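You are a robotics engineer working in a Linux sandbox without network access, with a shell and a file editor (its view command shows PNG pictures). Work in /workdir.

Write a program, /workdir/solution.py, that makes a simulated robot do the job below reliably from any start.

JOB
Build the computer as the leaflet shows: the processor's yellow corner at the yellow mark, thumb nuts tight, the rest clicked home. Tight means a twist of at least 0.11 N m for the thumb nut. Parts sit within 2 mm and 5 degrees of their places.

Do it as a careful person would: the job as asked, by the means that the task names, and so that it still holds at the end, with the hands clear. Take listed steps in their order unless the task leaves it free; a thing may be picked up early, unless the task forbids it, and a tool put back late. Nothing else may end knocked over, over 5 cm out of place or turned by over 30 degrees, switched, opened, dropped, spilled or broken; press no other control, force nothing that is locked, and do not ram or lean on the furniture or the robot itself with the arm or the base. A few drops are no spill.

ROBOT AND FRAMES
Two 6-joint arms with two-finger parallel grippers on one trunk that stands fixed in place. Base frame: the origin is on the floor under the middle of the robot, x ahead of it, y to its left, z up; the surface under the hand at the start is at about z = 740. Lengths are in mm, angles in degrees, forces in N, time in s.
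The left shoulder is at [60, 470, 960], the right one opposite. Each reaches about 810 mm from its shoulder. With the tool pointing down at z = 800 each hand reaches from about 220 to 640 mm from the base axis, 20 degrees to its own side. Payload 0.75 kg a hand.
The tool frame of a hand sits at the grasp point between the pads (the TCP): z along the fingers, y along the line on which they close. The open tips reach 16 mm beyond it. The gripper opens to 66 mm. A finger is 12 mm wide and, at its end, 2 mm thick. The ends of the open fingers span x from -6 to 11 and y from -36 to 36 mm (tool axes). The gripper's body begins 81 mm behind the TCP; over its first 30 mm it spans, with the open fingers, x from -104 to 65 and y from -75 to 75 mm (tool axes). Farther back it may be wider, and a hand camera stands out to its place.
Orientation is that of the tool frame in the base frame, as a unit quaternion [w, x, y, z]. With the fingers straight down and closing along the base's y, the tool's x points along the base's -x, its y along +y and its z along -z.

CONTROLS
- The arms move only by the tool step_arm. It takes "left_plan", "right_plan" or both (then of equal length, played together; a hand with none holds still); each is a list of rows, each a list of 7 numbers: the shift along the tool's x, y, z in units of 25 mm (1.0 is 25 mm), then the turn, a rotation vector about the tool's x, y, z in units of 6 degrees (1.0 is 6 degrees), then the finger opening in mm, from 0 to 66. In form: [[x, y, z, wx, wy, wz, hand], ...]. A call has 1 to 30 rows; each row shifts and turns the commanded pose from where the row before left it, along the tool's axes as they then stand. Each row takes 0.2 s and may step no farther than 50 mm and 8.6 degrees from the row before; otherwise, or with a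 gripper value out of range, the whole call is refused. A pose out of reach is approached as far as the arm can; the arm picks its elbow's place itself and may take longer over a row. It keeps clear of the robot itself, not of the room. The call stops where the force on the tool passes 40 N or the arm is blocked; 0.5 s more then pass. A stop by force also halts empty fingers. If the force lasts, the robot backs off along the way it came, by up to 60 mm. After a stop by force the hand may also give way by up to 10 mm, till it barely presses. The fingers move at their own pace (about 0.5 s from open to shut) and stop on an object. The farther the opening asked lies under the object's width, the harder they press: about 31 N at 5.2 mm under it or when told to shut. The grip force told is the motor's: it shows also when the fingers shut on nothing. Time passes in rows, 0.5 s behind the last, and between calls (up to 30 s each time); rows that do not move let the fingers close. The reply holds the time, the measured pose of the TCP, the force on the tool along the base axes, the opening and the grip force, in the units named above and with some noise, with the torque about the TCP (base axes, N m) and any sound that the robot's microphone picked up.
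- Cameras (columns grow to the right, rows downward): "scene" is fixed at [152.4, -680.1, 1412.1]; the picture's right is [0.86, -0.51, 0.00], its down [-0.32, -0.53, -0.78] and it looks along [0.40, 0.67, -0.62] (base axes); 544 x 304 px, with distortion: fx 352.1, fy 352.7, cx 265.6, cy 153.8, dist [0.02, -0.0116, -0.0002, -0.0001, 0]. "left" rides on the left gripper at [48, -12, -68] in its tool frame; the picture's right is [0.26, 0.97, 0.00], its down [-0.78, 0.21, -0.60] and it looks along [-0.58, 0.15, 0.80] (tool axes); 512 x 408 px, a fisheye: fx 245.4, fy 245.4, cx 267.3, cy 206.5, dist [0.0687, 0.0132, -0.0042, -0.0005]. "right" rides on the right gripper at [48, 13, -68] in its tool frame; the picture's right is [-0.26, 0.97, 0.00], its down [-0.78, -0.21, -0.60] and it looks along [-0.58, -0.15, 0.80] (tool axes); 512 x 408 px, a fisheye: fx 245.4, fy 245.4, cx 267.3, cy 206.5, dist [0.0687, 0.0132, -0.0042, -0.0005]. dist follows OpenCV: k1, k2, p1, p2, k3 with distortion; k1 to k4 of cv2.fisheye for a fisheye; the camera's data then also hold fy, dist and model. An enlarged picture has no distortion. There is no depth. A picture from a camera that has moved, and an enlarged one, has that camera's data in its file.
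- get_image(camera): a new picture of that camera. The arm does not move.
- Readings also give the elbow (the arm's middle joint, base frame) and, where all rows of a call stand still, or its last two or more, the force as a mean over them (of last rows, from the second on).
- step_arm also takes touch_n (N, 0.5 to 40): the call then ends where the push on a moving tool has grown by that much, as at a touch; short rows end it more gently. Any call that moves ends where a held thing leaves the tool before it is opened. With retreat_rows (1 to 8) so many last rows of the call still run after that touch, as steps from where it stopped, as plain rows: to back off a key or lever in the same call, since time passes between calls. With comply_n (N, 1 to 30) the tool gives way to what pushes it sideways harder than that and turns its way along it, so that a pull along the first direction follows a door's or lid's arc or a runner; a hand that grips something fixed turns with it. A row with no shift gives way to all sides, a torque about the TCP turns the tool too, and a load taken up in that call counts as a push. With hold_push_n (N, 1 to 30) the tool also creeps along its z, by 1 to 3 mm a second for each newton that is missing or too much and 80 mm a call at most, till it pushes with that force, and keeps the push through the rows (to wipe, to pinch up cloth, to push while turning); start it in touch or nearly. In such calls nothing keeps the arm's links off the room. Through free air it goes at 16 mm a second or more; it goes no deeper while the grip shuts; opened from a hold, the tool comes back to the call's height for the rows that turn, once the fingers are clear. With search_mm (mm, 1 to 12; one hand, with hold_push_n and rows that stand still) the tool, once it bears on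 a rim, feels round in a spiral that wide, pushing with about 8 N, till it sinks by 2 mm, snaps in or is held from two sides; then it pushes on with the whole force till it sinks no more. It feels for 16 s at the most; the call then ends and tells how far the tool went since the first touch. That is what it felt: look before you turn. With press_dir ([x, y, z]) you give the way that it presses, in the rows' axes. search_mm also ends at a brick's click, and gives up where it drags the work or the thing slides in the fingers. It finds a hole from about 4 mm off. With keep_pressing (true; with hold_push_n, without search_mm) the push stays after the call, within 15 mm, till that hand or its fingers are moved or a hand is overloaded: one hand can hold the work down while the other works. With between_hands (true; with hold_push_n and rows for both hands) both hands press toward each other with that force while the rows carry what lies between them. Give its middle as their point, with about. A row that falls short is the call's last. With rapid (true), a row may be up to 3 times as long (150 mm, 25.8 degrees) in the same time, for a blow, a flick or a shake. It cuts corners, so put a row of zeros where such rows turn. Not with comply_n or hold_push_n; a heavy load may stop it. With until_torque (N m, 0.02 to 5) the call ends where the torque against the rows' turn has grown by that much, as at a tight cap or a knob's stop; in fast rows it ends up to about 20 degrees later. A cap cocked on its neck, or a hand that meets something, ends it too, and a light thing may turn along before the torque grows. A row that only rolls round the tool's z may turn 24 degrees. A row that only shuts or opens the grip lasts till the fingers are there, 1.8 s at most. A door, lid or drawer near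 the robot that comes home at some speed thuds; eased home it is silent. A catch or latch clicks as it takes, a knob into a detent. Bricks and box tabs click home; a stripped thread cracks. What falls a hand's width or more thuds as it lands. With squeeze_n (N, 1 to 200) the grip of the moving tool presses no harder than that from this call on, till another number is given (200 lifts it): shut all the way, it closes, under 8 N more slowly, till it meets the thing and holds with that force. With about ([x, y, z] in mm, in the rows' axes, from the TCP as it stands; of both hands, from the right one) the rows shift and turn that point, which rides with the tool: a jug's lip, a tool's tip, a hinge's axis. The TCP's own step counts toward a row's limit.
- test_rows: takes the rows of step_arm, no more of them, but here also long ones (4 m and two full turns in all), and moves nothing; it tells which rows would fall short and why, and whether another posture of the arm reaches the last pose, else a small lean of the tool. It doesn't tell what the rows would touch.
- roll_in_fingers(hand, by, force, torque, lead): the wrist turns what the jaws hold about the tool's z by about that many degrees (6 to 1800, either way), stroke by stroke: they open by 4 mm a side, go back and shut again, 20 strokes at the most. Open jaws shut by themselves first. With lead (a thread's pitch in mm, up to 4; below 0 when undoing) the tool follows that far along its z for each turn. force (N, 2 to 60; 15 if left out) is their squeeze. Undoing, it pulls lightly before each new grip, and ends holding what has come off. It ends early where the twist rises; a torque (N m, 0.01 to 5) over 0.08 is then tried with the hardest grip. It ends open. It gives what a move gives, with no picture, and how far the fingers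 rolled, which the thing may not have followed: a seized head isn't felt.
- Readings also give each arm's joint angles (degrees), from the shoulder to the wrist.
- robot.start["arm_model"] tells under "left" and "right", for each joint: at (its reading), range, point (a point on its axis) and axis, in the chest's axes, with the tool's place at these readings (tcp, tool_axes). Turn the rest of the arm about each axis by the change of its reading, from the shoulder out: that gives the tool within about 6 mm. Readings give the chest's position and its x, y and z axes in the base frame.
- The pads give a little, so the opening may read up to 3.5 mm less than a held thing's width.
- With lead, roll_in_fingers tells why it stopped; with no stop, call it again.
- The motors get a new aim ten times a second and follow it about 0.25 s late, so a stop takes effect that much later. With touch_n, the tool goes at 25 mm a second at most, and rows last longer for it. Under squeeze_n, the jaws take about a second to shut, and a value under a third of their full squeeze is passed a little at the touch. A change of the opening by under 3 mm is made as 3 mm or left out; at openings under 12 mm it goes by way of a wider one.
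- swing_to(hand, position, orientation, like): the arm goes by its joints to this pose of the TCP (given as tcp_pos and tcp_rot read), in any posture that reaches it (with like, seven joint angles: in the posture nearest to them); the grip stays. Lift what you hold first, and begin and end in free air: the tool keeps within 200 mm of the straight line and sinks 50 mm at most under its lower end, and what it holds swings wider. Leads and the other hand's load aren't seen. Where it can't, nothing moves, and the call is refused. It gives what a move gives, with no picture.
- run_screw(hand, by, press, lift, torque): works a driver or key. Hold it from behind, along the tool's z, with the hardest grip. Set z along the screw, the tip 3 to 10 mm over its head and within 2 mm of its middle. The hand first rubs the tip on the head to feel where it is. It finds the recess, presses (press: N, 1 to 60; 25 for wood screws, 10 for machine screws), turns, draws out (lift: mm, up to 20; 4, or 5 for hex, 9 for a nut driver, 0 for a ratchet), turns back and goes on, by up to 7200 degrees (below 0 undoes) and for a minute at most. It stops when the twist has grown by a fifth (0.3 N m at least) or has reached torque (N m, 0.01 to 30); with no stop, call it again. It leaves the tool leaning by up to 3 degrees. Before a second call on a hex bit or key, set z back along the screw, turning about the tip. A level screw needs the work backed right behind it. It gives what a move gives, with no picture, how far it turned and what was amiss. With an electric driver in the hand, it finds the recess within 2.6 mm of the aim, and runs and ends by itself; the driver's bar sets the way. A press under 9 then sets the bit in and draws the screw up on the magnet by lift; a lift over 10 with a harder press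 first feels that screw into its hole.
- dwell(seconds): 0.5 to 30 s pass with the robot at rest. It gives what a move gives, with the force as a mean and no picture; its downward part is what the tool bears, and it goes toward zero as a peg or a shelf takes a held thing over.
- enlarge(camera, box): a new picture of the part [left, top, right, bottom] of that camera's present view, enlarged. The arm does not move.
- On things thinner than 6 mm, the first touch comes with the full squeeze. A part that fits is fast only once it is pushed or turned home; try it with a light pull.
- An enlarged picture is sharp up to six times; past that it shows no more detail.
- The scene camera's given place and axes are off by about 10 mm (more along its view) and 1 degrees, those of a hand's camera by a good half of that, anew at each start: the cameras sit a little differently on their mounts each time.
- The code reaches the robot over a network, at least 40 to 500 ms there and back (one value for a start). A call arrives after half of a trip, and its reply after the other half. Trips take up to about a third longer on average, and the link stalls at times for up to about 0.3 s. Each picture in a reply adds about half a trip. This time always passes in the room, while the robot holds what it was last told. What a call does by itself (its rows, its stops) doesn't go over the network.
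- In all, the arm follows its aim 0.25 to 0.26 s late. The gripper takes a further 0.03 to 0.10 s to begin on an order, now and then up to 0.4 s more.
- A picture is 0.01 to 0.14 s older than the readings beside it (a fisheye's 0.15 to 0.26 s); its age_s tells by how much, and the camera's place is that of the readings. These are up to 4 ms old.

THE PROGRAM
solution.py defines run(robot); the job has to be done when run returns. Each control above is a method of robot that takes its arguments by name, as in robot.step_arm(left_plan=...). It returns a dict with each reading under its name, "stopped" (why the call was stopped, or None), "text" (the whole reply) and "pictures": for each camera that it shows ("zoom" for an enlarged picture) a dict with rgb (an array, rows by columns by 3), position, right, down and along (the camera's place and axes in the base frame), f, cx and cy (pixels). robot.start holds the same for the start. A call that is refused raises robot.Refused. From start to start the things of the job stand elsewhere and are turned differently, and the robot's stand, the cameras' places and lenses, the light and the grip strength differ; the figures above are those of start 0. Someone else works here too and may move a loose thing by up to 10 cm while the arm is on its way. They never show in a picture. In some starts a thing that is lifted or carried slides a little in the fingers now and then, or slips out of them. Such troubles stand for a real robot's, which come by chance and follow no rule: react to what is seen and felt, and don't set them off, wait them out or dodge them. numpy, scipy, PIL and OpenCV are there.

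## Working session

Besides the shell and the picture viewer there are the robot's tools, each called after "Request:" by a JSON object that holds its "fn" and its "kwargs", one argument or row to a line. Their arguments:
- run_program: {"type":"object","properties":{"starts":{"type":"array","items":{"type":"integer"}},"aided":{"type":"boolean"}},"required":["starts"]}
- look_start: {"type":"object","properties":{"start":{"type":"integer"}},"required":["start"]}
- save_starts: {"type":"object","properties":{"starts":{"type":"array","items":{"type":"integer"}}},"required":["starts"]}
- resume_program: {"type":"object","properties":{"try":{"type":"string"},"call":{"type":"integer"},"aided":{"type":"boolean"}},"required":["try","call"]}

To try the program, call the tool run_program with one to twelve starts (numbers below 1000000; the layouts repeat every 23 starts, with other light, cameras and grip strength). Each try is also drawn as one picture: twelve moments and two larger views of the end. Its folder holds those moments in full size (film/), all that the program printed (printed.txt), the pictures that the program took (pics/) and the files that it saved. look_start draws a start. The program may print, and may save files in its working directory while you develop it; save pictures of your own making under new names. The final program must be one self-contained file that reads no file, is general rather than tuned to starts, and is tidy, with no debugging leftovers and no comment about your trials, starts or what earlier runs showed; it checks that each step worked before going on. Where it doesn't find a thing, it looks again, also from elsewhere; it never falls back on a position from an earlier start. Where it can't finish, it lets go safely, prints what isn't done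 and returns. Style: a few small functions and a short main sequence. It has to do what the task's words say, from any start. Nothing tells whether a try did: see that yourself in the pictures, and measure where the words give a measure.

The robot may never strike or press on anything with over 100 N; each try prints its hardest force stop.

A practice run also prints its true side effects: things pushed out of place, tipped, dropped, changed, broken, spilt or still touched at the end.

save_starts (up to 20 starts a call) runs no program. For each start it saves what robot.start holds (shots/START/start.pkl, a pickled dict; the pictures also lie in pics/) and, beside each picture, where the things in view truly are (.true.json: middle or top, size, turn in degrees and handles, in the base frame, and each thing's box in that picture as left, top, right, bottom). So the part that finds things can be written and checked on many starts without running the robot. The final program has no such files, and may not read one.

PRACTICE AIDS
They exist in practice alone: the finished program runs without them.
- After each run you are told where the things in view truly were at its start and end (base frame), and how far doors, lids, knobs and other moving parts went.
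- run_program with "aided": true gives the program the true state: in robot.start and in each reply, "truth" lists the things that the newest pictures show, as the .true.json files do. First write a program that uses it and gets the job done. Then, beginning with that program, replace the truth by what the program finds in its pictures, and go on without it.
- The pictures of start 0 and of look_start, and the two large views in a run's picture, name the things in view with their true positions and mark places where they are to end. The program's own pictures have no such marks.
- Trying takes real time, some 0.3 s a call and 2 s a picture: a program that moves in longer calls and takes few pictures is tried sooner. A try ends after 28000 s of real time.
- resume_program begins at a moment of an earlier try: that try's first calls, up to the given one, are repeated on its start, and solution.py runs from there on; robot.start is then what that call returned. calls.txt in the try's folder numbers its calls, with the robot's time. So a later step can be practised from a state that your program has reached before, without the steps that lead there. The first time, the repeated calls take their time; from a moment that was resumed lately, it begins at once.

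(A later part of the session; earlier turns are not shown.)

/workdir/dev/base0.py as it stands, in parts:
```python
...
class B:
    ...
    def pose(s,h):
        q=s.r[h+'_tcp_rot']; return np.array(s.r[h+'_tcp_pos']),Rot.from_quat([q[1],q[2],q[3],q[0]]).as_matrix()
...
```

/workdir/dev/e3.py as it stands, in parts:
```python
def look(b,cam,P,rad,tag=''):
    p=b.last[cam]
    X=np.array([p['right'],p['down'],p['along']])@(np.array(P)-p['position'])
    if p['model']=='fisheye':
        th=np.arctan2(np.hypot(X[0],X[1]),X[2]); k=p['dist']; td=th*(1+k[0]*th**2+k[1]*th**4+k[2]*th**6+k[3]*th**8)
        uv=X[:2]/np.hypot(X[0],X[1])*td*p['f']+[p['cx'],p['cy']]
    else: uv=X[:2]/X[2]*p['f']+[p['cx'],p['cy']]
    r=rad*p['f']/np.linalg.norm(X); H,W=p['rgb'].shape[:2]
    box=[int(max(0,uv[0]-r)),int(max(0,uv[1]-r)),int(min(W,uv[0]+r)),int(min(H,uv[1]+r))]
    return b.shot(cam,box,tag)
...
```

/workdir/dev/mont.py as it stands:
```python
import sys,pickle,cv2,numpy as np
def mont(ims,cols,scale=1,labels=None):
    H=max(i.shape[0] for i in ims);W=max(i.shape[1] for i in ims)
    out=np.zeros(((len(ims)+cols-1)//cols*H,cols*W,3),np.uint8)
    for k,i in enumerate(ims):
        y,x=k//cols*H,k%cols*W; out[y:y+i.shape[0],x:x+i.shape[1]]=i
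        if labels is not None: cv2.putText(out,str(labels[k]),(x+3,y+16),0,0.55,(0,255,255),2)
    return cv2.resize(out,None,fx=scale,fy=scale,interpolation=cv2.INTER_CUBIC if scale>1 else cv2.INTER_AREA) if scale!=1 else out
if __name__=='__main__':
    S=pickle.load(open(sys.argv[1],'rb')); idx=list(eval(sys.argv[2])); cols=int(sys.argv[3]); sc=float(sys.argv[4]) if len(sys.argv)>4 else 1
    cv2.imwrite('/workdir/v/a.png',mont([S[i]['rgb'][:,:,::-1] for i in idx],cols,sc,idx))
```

View /workdir/v/a.png

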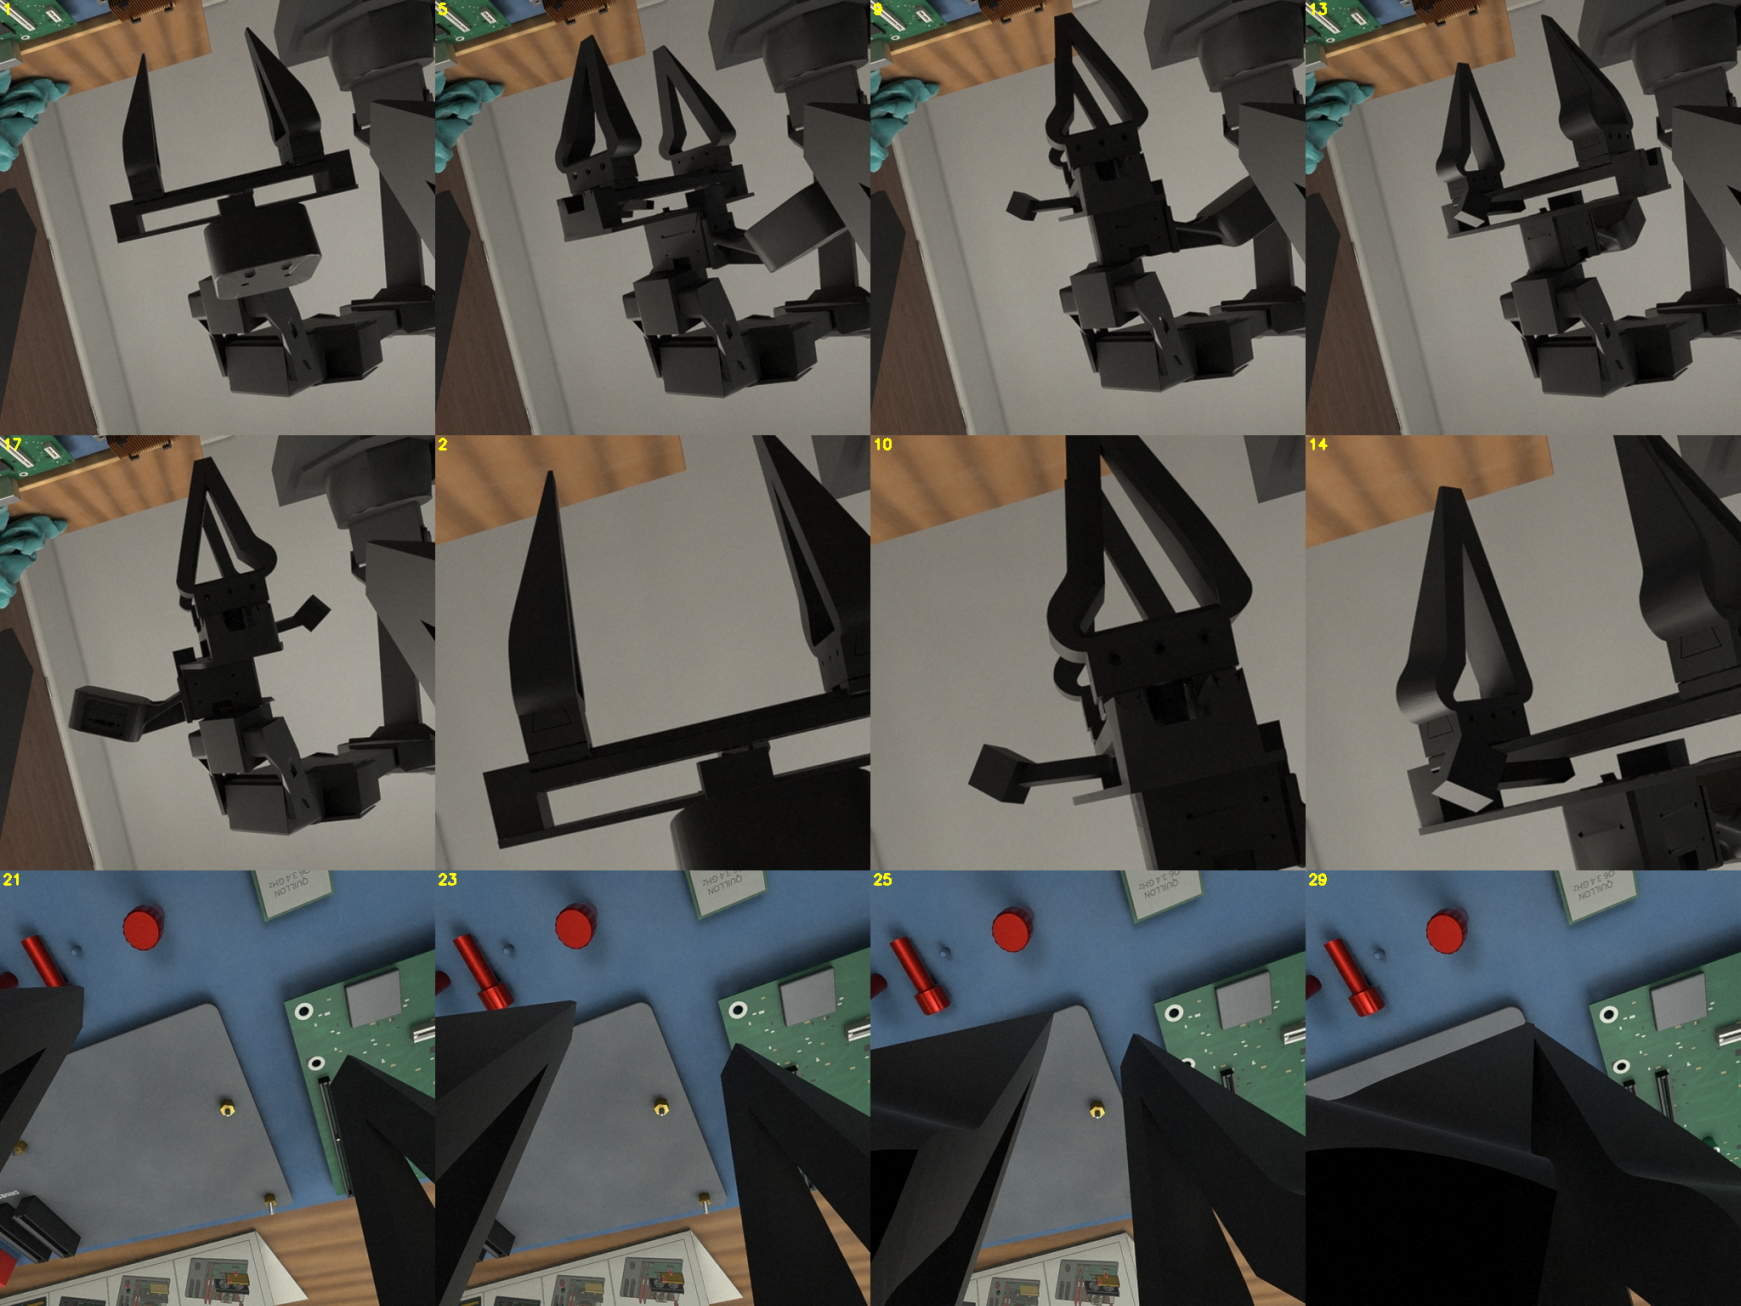

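```bash
cd /workdir/dev; cat > geom.py <<'E'
import numpy as np
import cv2
from scipy.spatial import ConvexHull
from scipy.spatial.transform import Rotation


# ---------------------------------------------------------------- geometry

X, Y, Z = np.eye(3)


def unit(v):
    v = np.asarray(v, float)
    return v / np.maximum(np.linalg.norm(v, axis=-1, keepdims=True), 1e-9)


def rot(v):
    """Rotation matrix of a rotation vector in degrees."""
    return Rotation.from_rotvec(np.radians(v)).as_matrix()


def rotvec(R):
    return np.degrees(Rotation.from_matrix(R[:3, :3]).as_rotvec())


def frame(p=(0, 0, 0), R=None):
    T = np.eye(4)
    T[:3, 3] = p
    if R is not None:
        T[:3, :3] = R
    return T


def inv(T):
    return frame(-T[:3, :3].T @ T[:3, 3], T[:3, :3].T)


def apply(T, points):
    return np.asarray(points, float) @ T[:3, :3].T + T[:3, 3]


def twist(d):
    """Pose from a shift (mm) and a rotation vector (degrees)."""
    return frame(d[:3], rot(d[3:]))


def untwist(T):
    return np.r_[T[:3, 3], rotvec(T)]


def turned(T, v, about):
    """T turned by the rotation vector v (world axes) about a world point."""
    return frame(about, rot(v)) @ frame(-np.asarray(about, float)) @ T


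def shifted(T, v):
    return frame(v) @ T


def angle(a, b):
    return np.degrees(np.arccos(np.clip(unit(a) @ unit(b), -1, 1)))


def heading(v):
    return np.degrees(np.arctan2(v[1], v[0]))


def wrap(a):
    return (a + 180) % 360 - 180


# ---------------------------------------------------------------- solid models

class Solid:
    """A convex solid with a colour; `side` is the colour of its upright faces."""

    def __init__(self, points, colour, side=None, weight=1.0):
        self.points = np.asarray(points, float)
        self.colour, self.weight = colour, weight
        self.side = colour if side is None else side
        hull = ConvexHull(self.points)
        self.planes, face = np.unique(hull.equations.round(4) + 0.0, axis=0, return_inverse=True)
        face = face.ravel()
        self.edges = [(*np.delete(tri, k), face[i], face[j])
                      for i, tri in enumerate(hull.simplices)
                      for k, j in enumerate(hull.neighbors[i]) if j > i and face[i] != face[j]]


def prism(outline, z0, z1, colour, **more):
    return Solid([(x, y, z) for x, y in outline for z in (z0, z1)], colour, **more)


def box(x0, x1, y0, y1, z0, z1, colour, **more):
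    return prism([(x0, y0), (x1, y0), (x1, y1), (x0, y1)], z0, z1, colour, **more)


def block(x, y, dx, dy, z0, z1, colour, **more):
    return box(x - dx / 2, x + dx / 2, y - dy / 2, y + dy / 2, z0, z1, colour, **more)


def disc(x, y, r, z0, z1, colour, sides=16, turn=0, **more):
    a = np.radians(turn + np.arange(sides) * 360 / sides)
    r = r * (1.012 if sides == 16 else 1)
    return prism(np.c_[x + r * np.cos(a), y + r * np.sin(a)], z0, z1, colour, **more)


class Shape:
    """Solids joined to one rigid model, with sample points along their edges."""

    def __init__(self, solids, spacing=1.0):
        self.solids = solids
        count = max(len(s.planes) for s in solids)
        self.planes = np.array([s.planes[np.arange(count) % len(s.planes)] for s in solids], np.float32)
        self.low = np.array([s.points.min(0) for s in solids])
        self.high = np.array([s.points.max(0) for s in solids])
        self.centres = (self.low + self.high) / 2
        self.radii = np.linalg.norm(self.high - self.low, axis=1) / 2
        self.colours = np.array([[s.side, s.colour] for s in solids], float)
        rows = []
        for k, s in enumerate(solids):
            for a, b, f, g in s.edges if s.weight else ():
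                a, b = s.points[a], s.points[b]
                length = np.linalg.norm(b - a)
                if length > 0.4:
                    n = max(1, int(length / max(spacing, length / 150)))
                    rest = np.r_[(b - a) / length, s.planes[f, :3], s.planes[g, :3], length / n, s.weight, k]
                    rows.append(np.c_[a + np.outer((np.arange(n) + 0.5) / n, b - a), np.tile(rest, (n, 1))])
        self.samples = np.vstack(rows) if rows else np.zeros((0, 15))
        self.middle = (self.low.min(0) + self.high.max(0)) / 2
        self.radius = np.linalg.norm(self.high.max(0) - self.middle)

    def cast(self, origin, rays):
        """Depth, solid and face normal of the first hit of each ray that hits."""
        to = self.centres - origin
        ray, solid = np.nonzero((rays @ to.T) > np.sqrt(np.maximum((to ** 2).sum(1) - self.radii ** 2, 0))
                                - 1e9 * ((to ** 2).sum(1) < self.radii ** 2))
        step = 1 / np.where(np.abs(rays) < 1e-9, 1e-9, rays)[ray]
        t0, t1 = (self.low[solid] - origin) * step, (self.high[solid] - origin) * step
        near = np.minimum(t0, t1).max(1) <= np.maximum(t0, t1).min(1)
        ray, solid = ray[near], solid[near]
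        height = (self.planes[..., :3] @ origin + self.planes[..., 3])[solid]
        slope = np.einsum('nfk,nk->nf', self.planes[solid, :, :3], rays[ray].astype(np.float32))
        t = -height / np.where(np.abs(slope) < 1e-9, 1e-9, slope)
        entry = np.where(slope <= -1e-9, t, -np.inf)
        depth, face = entry.max(1, initial=-np.inf), entry.argmax(1) if len(ray) else ray
        hit = (depth <= np.where(slope > -1e-9, t, np.inf).min(1, initial=np.inf)) & (depth > 0)
        order = np.flatnonzero(hit)[np.argsort(-depth[hit])]
        return ray[order], depth[order], solid[order], self.planes[solid[order], face[order], :3]


class Body:
    """A shape at a pose in the world."""

    def __init__(self, shape, pose):
        self.shape, self.pose = shape, pose


def cast(bodies, origin, rays):
    """Depth, body index, normal and shaded colour of what each ray meets first."""
    n = len(rays)
    depth, index, normal, colour = np.full(n, np.inf), np.full(n, -1), np.zeros((n, 3)), np.full((n, 3), np.nan)
    for k, body in enumerate(bodies):
        back = inv(body.pose)
        ray, t, solid, face = body.shape.cast(apply(back, origin), rays @ back[:3, :3].T)
        first = t < depth[ray]
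        ray, solid, face = ray[first], solid[first], face[first]
        depth[ray], index[ray], normal[ray] = t[first], k, face @ body.pose[:3, :3].T
        colour[ray] = body.shape.colours[solid, (face[:, 2] > 0.7).astype(int)]
    return depth, index, normal, colour * (0.65 + 0.35 * np.clip(normal[:, 2:], -0.5, 1))


E
cat > vision.py <<'E'
# ---------------------------------------------------------------- pictures and model fitting

def tone(rgb):
    """Colours on a scale on which shade and colour cast are mere offsets."""
    return np.log(np.asarray(rgb, np.float32) + 18)


class Shot:
    """A picture and the pose of the camera that took it."""

    def __init__(self, picture, pose):
        self.rgb, self.pose = picture['rgb'], pose
        self.size = np.array(self.rgb.shape[1::-1])
        self.f = np.array([picture['f'], picture.get('fy', picture['f'])])
        self.c = np.array([picture['cx'], picture['cy']]) - 0.5
        self.model = picture.get('model')
        self.k = picture.get('dist')
        self.slopes = {}

    def bend(self, a):
        """Distorted radius in focal lengths at an angle from the axis."""
        if self.model == 'fisheye':
            return a * (1 + sum(k * a ** (2 * i + 2) for i, k in enumerate(self.k)))
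        r = np.tan(np.minimum(a, 1.4))
        return r * (1 + self.k[0] * r ** 2 + self.k[1] * np.minimum(r, 1.2) ** 4) if self.model else r

    def project(self, points):
        q = apply(inv(self.pose), points)
        r = np.maximum(np.hypot(q[..., 0], q[..., 1]), 1e-9)
        a = np.minimum(np.arctan2(r, q[..., 2]), 1.6)
        return q[..., :2] * (self.bend(a) / r)[..., None] * self.f + self.c

    def rays(self, pixels):
        q = (pixels - self.c) / self.f
        r = np.maximum(np.linalg.norm(q, axis=-1), 1e-9)
        table = np.linspace(0, 1.4, 1500)
        a = np.interp(r, self.bend(table), table)
        return np.concatenate([q * (np.sin(a) / r)[..., None], np.cos(a)[..., None]], -1) @ self.pose[:3, :3].T

    def inside(self, pixels, margin=4):
        ok = ((pixels > margin) & (pixels < self.size - 1 - margin)).all(-1)
        if self.model == 'fisheye':
            ok &= np.linalg.norm(pixels - self.c, axis=-1) < 1.1 * self.f[0] - margin
        return ok

    def slope(self, blur):
        """Colour gradients along x and y, scaled to the height of a step."""
        if blur not in self.slopes:
            smooth = cv2.GaussianBlur(tone(self.rgb), (0, 0), blur)
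            gain = 2.5 * np.hypot(blur, 1) / 8
            self.slopes[blur] = np.dstack([cv2.Sobel(smooth, -1, 1, 0, scale=gain),
                                           cv2.Sobel(smooth, -1, 0, 1, scale=gain)])
        return self.slopes[blur]


def lookup(image, pixels):
    flat = pixels.reshape(len(pixels), -1, 2).astype(np.float32)
    parts = [cv2.remap(image[..., i:i + 3], flat, None, cv2.INTER_LINEAR) for i in range(0, image.shape[2], 3)]
    return np.concatenate(parts, -1).reshape(*pixels.shape[:-1], -1)


class Edges:
    """The edges of some bodies that a shot should show, with the colour step across each."""

    def __init__(self, shot, bodies, others, gap=5.0):
        self.shot = shot
        eye = shot.pose[:3, 3]
        found = [self.facing(body, gap) for body in bodies]
        points, tangents, weight = (np.concatenate(part) for part in zip(*found))
        pixels = shot.project(points)
        along = unit(shot.project(points + 0.1 * tangents) - pixels)
        across = along[:, ::-1] * [-1, 1]
        n, distance = len(points), np.linalg.norm(points - eye, axis=1)
        sides = [shot.rays(pixels + side * across) for side in (1.2, -1.2)]
        depth, index, normal, colour = cast(bodies + others, eye, np.vstack([unit(points - eye), *sides]))
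        ok = (depth[:n] > distance - 0.4) & (np.minimum(depth[n:2 * n], depth[2 * n:]) > distance * 0.96 - 2)
        step = tone(colour[n:2 * n]) - tone(colour[2 * n:])
        known = np.isfinite(step).all(1)
        step[~known] = 0
        size = np.linalg.norm(step, axis=1)
        crease = (normal[n:2 * n] * normal[2 * n:]).sum(1) < 0.8
        ok &= (size > 0.15) | crease | ~known
        signed = size > 0.4
        self.points, self.pixels, self.across = points[ok], pixels[ok], across[ok]
        self.step, self.signed = unit(step)[ok].astype(np.float32), signed[ok]
        self.weight = (weight * np.where(signed, np.minimum(size, 1), 0.3))[ok]

    def facing(self, body, gap):
        """Samples of one body that face the camera, thinned to a gap in pixels."""
        shot, rows = self.shot, body.shape.samples
        view = apply(inv(body.pose), shot.pose[:3, 3]) - rows[:, :3]
        front = [(view * rows[:, k:k + 3]).sum(1) > 0 for k in (6, 9)]
        sharp = (rows[:, 6:9] * rows[:, 9:12]).sum(1) < 0.8
        rows = rows[(front[0] != front[1]) | (front[0] & sharp)]
        points, tangents = apply(body.pose, rows[:, :3]), rows[:, 3:6] @ body.pose[:3, :3].T
        pixels = shot.project(points)
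        length = np.linalg.norm(shot.project(points + tangents * rows[:, 12:13]) - pixels, axis=1)
        total = np.cumsum(np.minimum(length, gap) * shot.inside(pixels)) // gap
        keep = np.diff(total, prepend=0) > 0
        return points[keep], tangents[keep], rows[keep, 13]

    def motion(self, base):
        """Pixel motion of the samples per unit of each of the six pose changes in the base frame."""
        local = apply(inv(base), self.points)
        moves = [self.shot.project(apply(base @ twist(0.05 * d), local)) for d in np.eye(6)]
        return (np.stack(moves, -1) - self.pixels[..., None]) / 0.05

    def response(self, pixels, blur, some=slice(None)):
        """How well the picture at these pixels (samples by trials) looks like each edge, from 0 to 1."""
        g = lookup(self.shot.slope(blur), pixels)
        across, step = self.across[some, None].astype(np.float32), self.step[some, None]
        normal = g[..., :3] * across[..., :1] + g[..., 3:] * across[..., 1:]
        skew = np.linalg.norm(g[..., :3] * across[..., 1:] - g[..., 3:] * across[..., :1], axis=-1)
        size = np.linalg.norm(normal, axis=-1)
        match = (normal * step).sum(-1)
        match = np.where(self.signed[some, None], match - 0.4 * np.sqrt(np.maximum(size ** 2 - match ** 2, 0)), size)
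        match = np.maximum(match - 0.7 * skew, 0)
        return match / (match + 0.25)

    def measure(self, reach, blur):
        """Offset to the best edge nearby along each sample's normal, and its strength."""
        offsets = np.arange(-reach, reach + 0.1, 0.5)
        score = self.response(self.pixels[:, None] + offsets[:, None] * self.across[:, None], blur)
        peak = (score[:, 1:-1] >= score[:, :-2]) & (score[:, 1:-1] > score[:, 2:])
        best = (score[:, 1:-1] * peak * np.exp(-0.7 * (offsets[1:-1] / reach) ** 2)).argmax(1)
        rows = np.arange(len(best))
        a, b, c = (score[rows, best + k] for k in range(3))
        exact = offsets[best + 1] + 0.25 * np.clip((c - a) / np.maximum(2 * b - a - c, 1e-6), -1, 1)
        return exact, b * peak[rows, best] * (b > 0.15)


class Fit:
    """The rigid move that lays some bodies onto their edges in the shots.

    `spread` gives the expected error (mm and degrees) along and about the axes of `base`.
    """

    def __init__(self, shots, bodies, others, base, spread, search=True):
        self.shots, self.bodies, self.others = shots, bodies, others
        self.base, self.spread = base, np.asarray(spread, float)
        self.change, self.score, self.count = np.zeros(6), 0.0, 0
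        self.error = self.spread.copy()
        if search:
            self.search()
        for reach, blur in ((5, 1.3), (3, 0.9)):
            self.refine(reach, blur)

    @property
    def move(self):
        return self.base @ twist(self.change) @ inv(self.base)

    def edges(self, gap):
        bodies = [Body(b.shape, self.move @ b.pose) for b in self.bodies]
        found = [Edges(shot, bodies, self.others, gap) for shot in self.shots]
        return [e for e in found if len(e.points) > 3]

    def search(self, trials=500):
        """Annealed random search through the expected error, from blurred to sharp."""
        rng = np.random.default_rng(0)
        sets = []
        for e in self.edges(5):
            some = rng.permutation(len(e.points))[:400 // len(self.shots)]
            sets.append((e, some, e.motion(self.base)[some] * self.spread))
        if not sets:
            return
        motion = np.concatenate([m for _, _, m in sets])
        metric = np.einsum('nij,nik->jk', motion, motion) / len(motion)
        wide = np.sqrt(np.trace(metric))
        pool, blurs = np.zeros((1, 6)), [b for b in (9, 6, 6, 4, 4, 2.5, 2.5, 1.3) if b < max(0.5 * wide, 3)]
        for k, blur in enumerate(blurs):
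            scatter = np.linalg.cholesky(np.linalg.inv(np.eye(6) + (k > 0) * metric / blur ** 2))
            count = trials * (1 if k else 4)
            pool = np.vstack([pool, pool[rng.integers(len(pool), size=count)] + rng.normal(size=(count, 6)) @ scatter.T])
            score = sum(e.weight[some] @ e.response(e.pixels[some, None] + np.einsum('nij,tj->nti', m, pool), blur, some)
                        for e, some, m in sets) / sum(e.weight[some].sum() for e, some, _ in sets)
            pool = pool[np.argsort(0.002 * (pool ** 2).sum(1) - score)[:24 if k < 3 else 8]]
        self.change = pool[0] * self.spread

    def refine(self, reach, blur):
        """Robust least squares on the distances to the nearest matching edges."""
        found = self.edges(4)
        if not found:
            self.score, self.count = 0.0, 0
            return
        base = self.base @ twist(self.change)
        J = np.vstack([np.einsum('ni,nij->nj', e.across, e.motion(base)) for e in found])
        offset, strength = (np.concatenate(part) for part in zip(*(e.measure(reach, blur) for e in found)))
        weight = np.concatenate([e.weight for e in found])
        prior, d = np.diag(self.spread ** -2.0), np.zeros(6)
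        for scale in np.geomspace(0.6 * reach, 0.25 * reach, 6):
            w = weight * strength / (1 + ((offset - J @ d) / scale) ** 2) ** 2
            information = J.T @ (J * w[:, None]) + prior
            d = np.linalg.solve(information, J.T @ (w * offset) - prior @ self.change)
        self.change = untwist(twist(self.change) @ twist(d))
        good = (np.abs(offset - J @ d) < 1.3) & (strength > 0)
        self.score, self.count = (weight * good).sum() / weight.sum(), int(good.sum())
        self.information = information
        self.error = np.sqrt(np.diag(np.linalg.inv(information)))


def camera_pose(picture):
    """The pose that the robot reports for a picture's camera."""
    u, _, v = np.linalg.svd(np.array([picture['right'], picture['down'], picture['along']]).T)
    return frame(picture['position'], u @ v)


E
cat > dv.py <<'E'
# development helpers
import pickle,sys,time,os
D='/workdir/dev/'
for f in ('geom.py','vision.py','kit.py'):
    if os.path.exists(D+f): exec(compile(open(D+f).read(),D+f,'exec'),globals())
from mont import mont
np.set_printoptions(precision=2,suppress=True,linewidth=200)
def overlay(shot,bodies,others=[],scale=2,gap=3,crop=None):
    im=cv2.resize(shot.rgb[:,:,::-1],None,fx=scale,fy=scale,interpolation=cv2.INTER_CUBIC)
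    e=Edges(shot,bodies,others,gap)
    for p,s in zip(e.pixels,e.signed):
        cv2.circle(im,tuple(np.round(((p+.5)*scale-.5)*16).astype(int)),12,(255,0,255) if s else (255,255,0),-1,cv2.LINE_AA,4)
    return im
def ortho(shots,z,x0,x1,y0,y1,ppm,grid=10,mask_dark=False,plane='z'):
    xs=np.arange(x0,x1,1/ppm); ys=np.arange(y0,y1,1/ppm)
    A,Bb=np.meshgrid(xs,ys,indexing='ij'); C=np.full(A.shape,z,float)
    P=np.stack({'z':(A,Bb,C),'x':(C,Bb,A),'y':(Bb,C,A)}[plane],-1)
    out=np.zeros((*A.shape,3),np.uint8)
    for s in shots:
        uv=s.project(P); ok=s.inside(uv,1)
        im=cv2.remap(s.rgb[:,:,::-1].copy(),uv.astype(np.float32),None,cv2.INTER_CUBIC)
        out[ok]=im[ok]
    if grid:
        for x in np.arange(np.ceil(x0/grid)*grid,x1,grid):
            r=int(round((x-x0)*ppm)); 
            if r<len(out): out[r,::4]=(0,255,255)
        for y in np.arange(np.ceil(y0/grid)*grid,y1,grid):
            c=int(round((y-y0)*ppm)); 
            if c<out.shape[1]: out[::4,c]=(0,255,255)
        if plane!='z': out=out[::-1].copy()
        for x in np.arange(np.ceil(x0/grid)*grid,x1,grid):
            r=int(round((x-x0)*ppm)); r=r if plane=='z' else len(out)-1-r
            cv2.putText(out,'%g'%x,(0,r+4),0,.42,(255,255,255),1,cv2.LINE_AA)
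        for y in np.arange(np.ceil(y0/grid)*grid,y1,grid): cv2.putText(out,'%g'%y,(int(round((y-y0)*ppm))-12,11),0,.42,(255,255,255),1,cv2.LINE_AA)
    return out
def show(im,name='a'): cv2.imwrite(f'/workdir/v/{name}.png',im)
E
cat > t1.py <<'E'
exec(open('/workdir/dev/dv.py').read())
ims=[]
for s in (12,13):
    d=pickle.load(open(f'/workdir/shots/{s}/start.pkl','rb')); p=d['pictures']['scene']
    ims.append(ortho([Shot(p,camera_pose(p))],750,270,720,-470,430,1.6,50))
show(np.vstack(ims))
E
python3 t1.py
```

```text
(no output)
```

View /workdir/v/a.png

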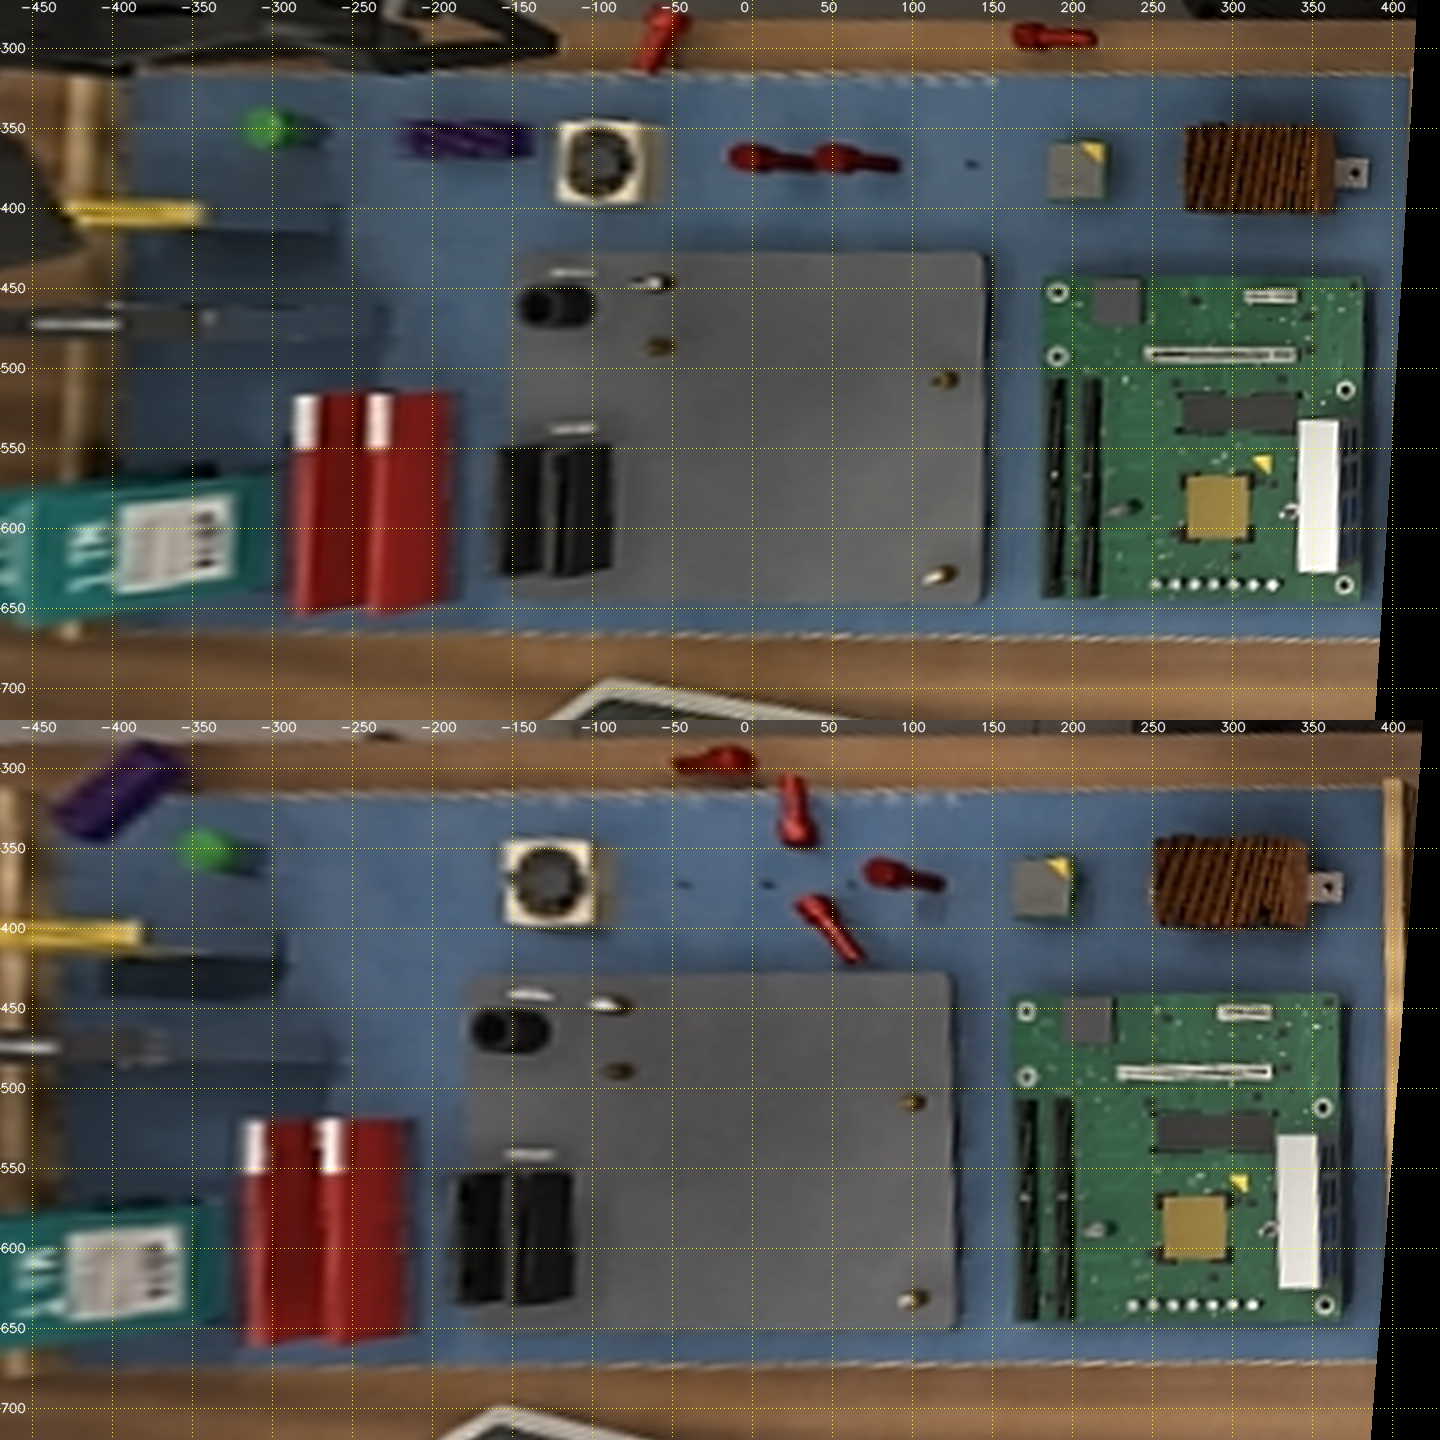

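```bash
cd /workdir/dev; cat > kit.py <<'E'
BLUE, WOOD, GREY, BLACK, GREEN = (70, 105, 155), (170, 125, 80), (115, 115, 125), (22, 22, 24), (50, 115, 78)
WHITE, GOLD, DARK, RED, TEAL = (225, 225, 225), (215, 180, 80), (72, 70, 76), (165, 25, 25), (25, 135, 140)
YELLOW, COPPER, PURPLE, CREAM = (220, 175, 45), (170, 85, 35), (85, 40, 150), (215, 200, 165)
mat=Shape([box(100,900,-900,900,700,740,WOOD,weight=0),box(325,675,-440,400,740,748,BLUE,side=WOOD,weight=.5),box(435,655,-170,130,748,752,GREY)])
board=Shape([box(-100,100,-100,100,0,1.6,GREEN),block(45,10,38,38,1.6,3,GOLD)]+[disc(x,y,5.5,1.6,1.7,WHITE) for x,y in ((-90,-90),(-50,-90),(-30,90),(90,90))])
cpu=Shape([block(0,0,37.5,37.5,0,4,GREY)])
E
cat > t2.py <<'E'
exec(open('/workdir/dev/dv.py').read())
S=pickle.load(open('/workdir/runs/007_start29/shots.pkl','rb'))
world=[Body(mat,frame()),Body(board,frame((550,270,760))),Body(cpu,frame((385,190,758)))]
ims=[]
for i in range(0,54,6):
    s=Shot(S[i],camera_pose(S[i])); t=time.time()
    f=Fit([s],world,[],s.pose,[8,8,8,3,3,3])
    s.pose=inv(f.move)@s.pose
    print(i,f.change,f.error,round(f.score,2),f.count,round(time.time()-t,2))
    ims.append(overlay(s,world,scale=1,gap=5))
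show(mont(ims,3))
E
python3 t2.py
```

```text
0 [ 2.54 -9.63  3.54 -1.61 -0.27 -3.35] [0.93 1.26 0.44 0.25 0.17 0.21] 0.44 342 0.68
6 [  5.81 -11.03   6.11  -0.96  -0.48  -3.62] [1.11 0.88 0.42 0.22 0.28 0.16] 0.46 288 0.58
12 [17.11 -7.3  14.46  0.62 -3.51 -4.38] [0.86 0.86 0.48 0.27 0.22 0.16] 0.41 191 0.62
18 [ -3.61 -10.59   8.    -2.66   2.49  -0.82] [0.62 0.59 0.37 0.14 0.17 0.15] 0.43 298 0.62
24 [ 0.29  0.7  10.52  1.21  3.02 -0.46] [0.67 0.49 0.36 0.14 0.19 0.18] 0.4 229 0.71
30 [-0.45  1.43 11.09  1.44  3.31 -1.04] [0.63 0.74 0.52 0.2  0.19 0.2 ] 0.43 231 0.61
36 [11.22 -4.32  5.08 -0.73 -1.16 -4.44] [0.65 0.58 0.34 0.22 0.18 0.13] 0.45 211 0.64
42 [ 20.91 -10.02   3.97  -2.36  -2.43  -4.  ] [0.89 2.49 3.23 0.72 0.52 0.23] 0.46 154 0.5
48 [-4.77  0.92  5.76 -0.24  1.17 -3.9 ] [0.65 1.77 0.5  0.36 0.17 0.2 ] 0.33 205 0.61
```

View /workdir/v/a.png

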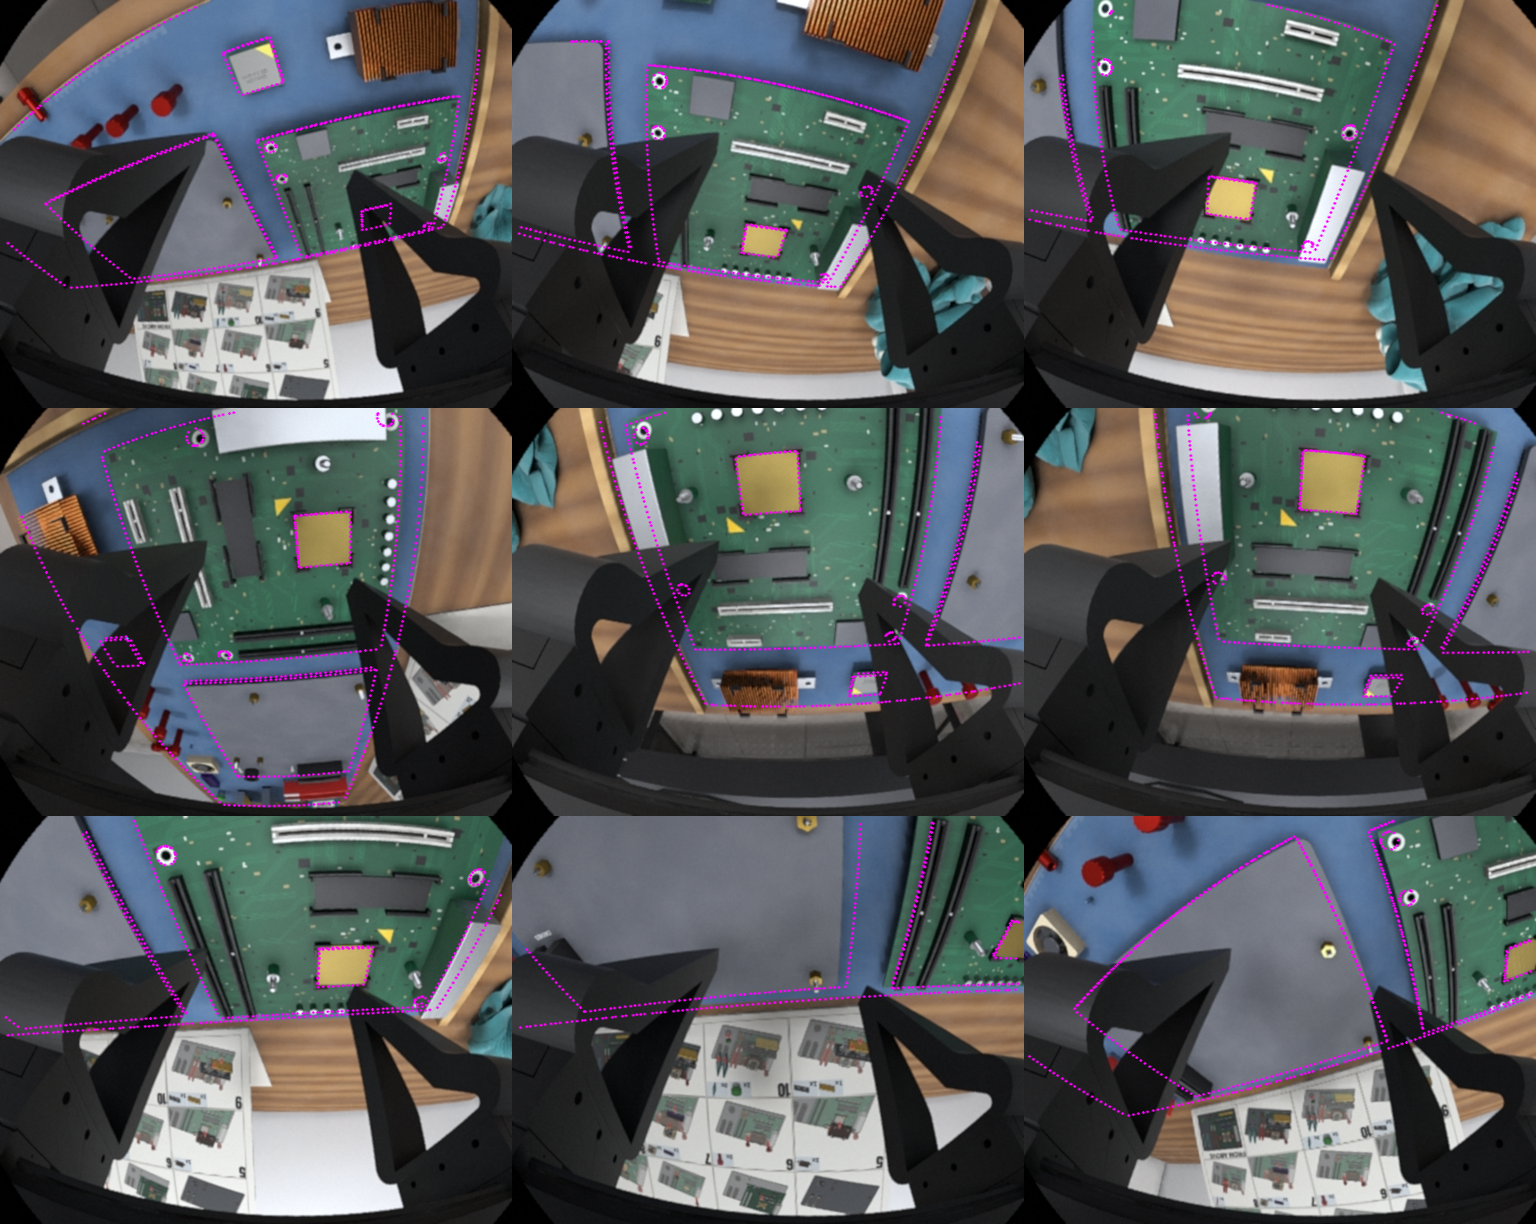

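```bash
cd /workdir/dev; cat > t3.py <<'E'
exec(open('/workdir/dev/dv.py').read())
S=pickle.load(open('/workdir/runs/007_start29/shots.pkl','rb'))
world=[Body(mat,frame()),Body(board,frame((550,270,760))),Body(cpu,frame((385,190,758)))]
ims=[]
for i in (6,30,18,12):
    s=Shot(S[i],camera_pose(S[i]))
    f=Fit([s],world,[],s.pose,[8,8,8,3,3,3]); T=inv(f.move)@s.pose
    g=[Shot(S[j],T) for j in range(i,i+6)]
    for k in range(3):
        f=Fit(g,world[1:2],[],T,[3,3,3,1,1,1],search=k==0); T=inv(f.move)@T
        for x in g: x.pose=T
    print(i,T[:3,3],f.error,f.score)
    for x in g: x.pose=frame((-550,-270,-760))@T
    ims.append(ortho(g,1.6,-105,105,-105,105,4,20))
show(mont(ims,2))
E
python3 t3.py
```

```text
6 [428.39 253.02 938.46] [0.66 0.42 0.11 0.1  0.16 0.06] 0.5429399910144111
30 [619.07 299.2  926.4 ] [0.31 0.32 0.09 0.09 0.09 0.09] 0.6132729559436283
18 [569.82 332.53 932.58] [0.26 0.23 0.11 0.06 0.07 0.04] 0.5801202050995514
12 [473.61 294.82 928.9 ] [0.42 0.54 0.16 0.16 0.11 0.06] 0.39425617135647817
```

View /workdir/v/a.png

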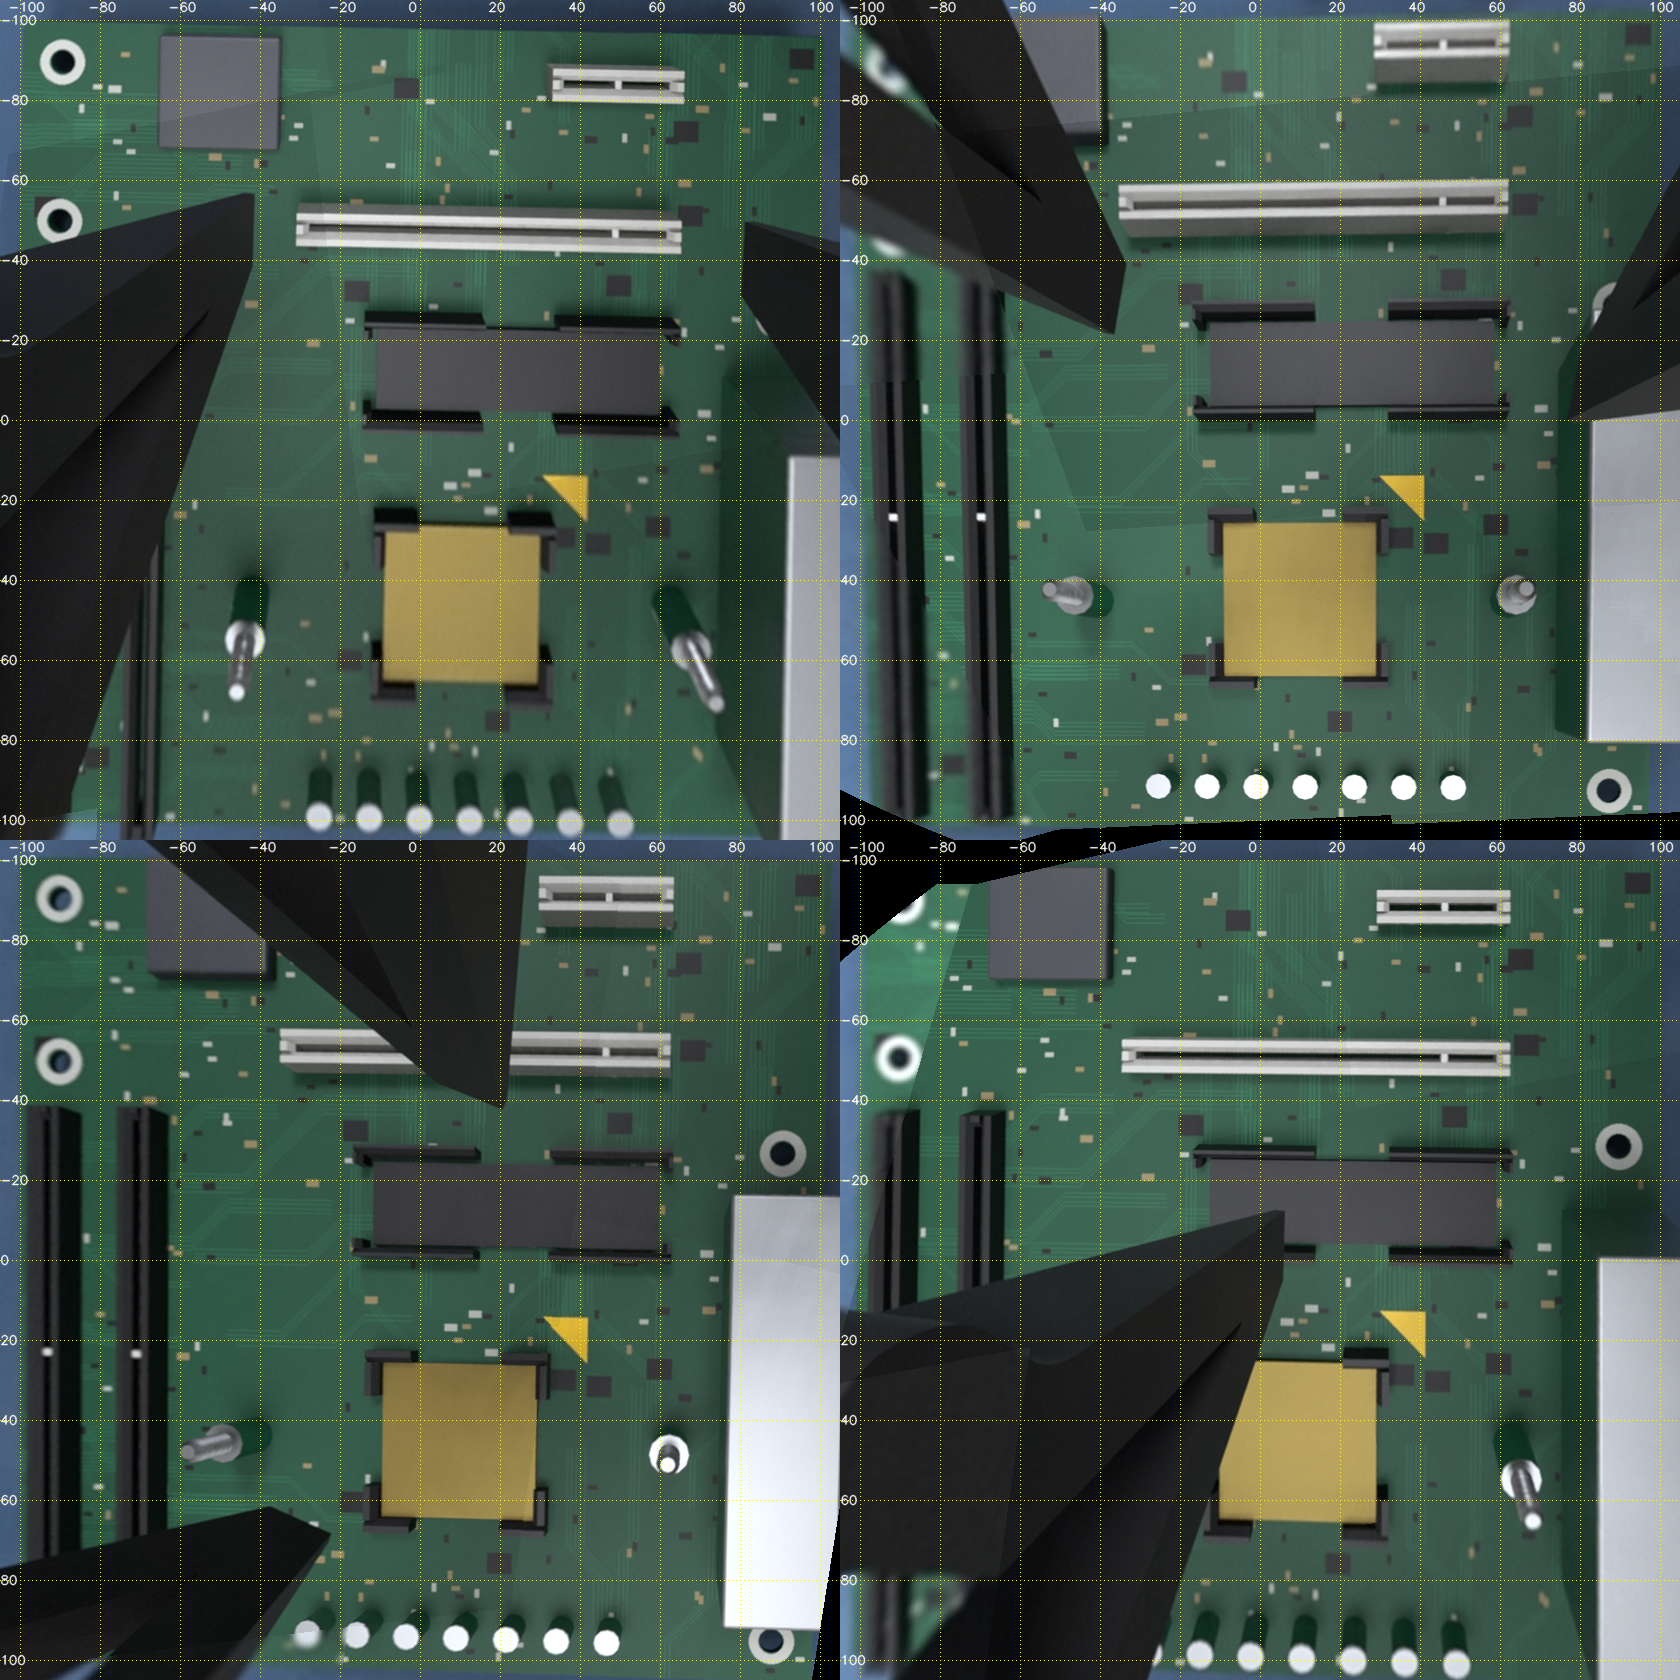

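```bash
cd /workdir; python3 dev/mont.py runs/007_start29/shots.pkl "[54,60,66,72,78,84,90,102,108,114,120,126,132,138,144,150,156,162,168,174,180,186,192,198]" 6 0.6
```

```text
(no output)
```

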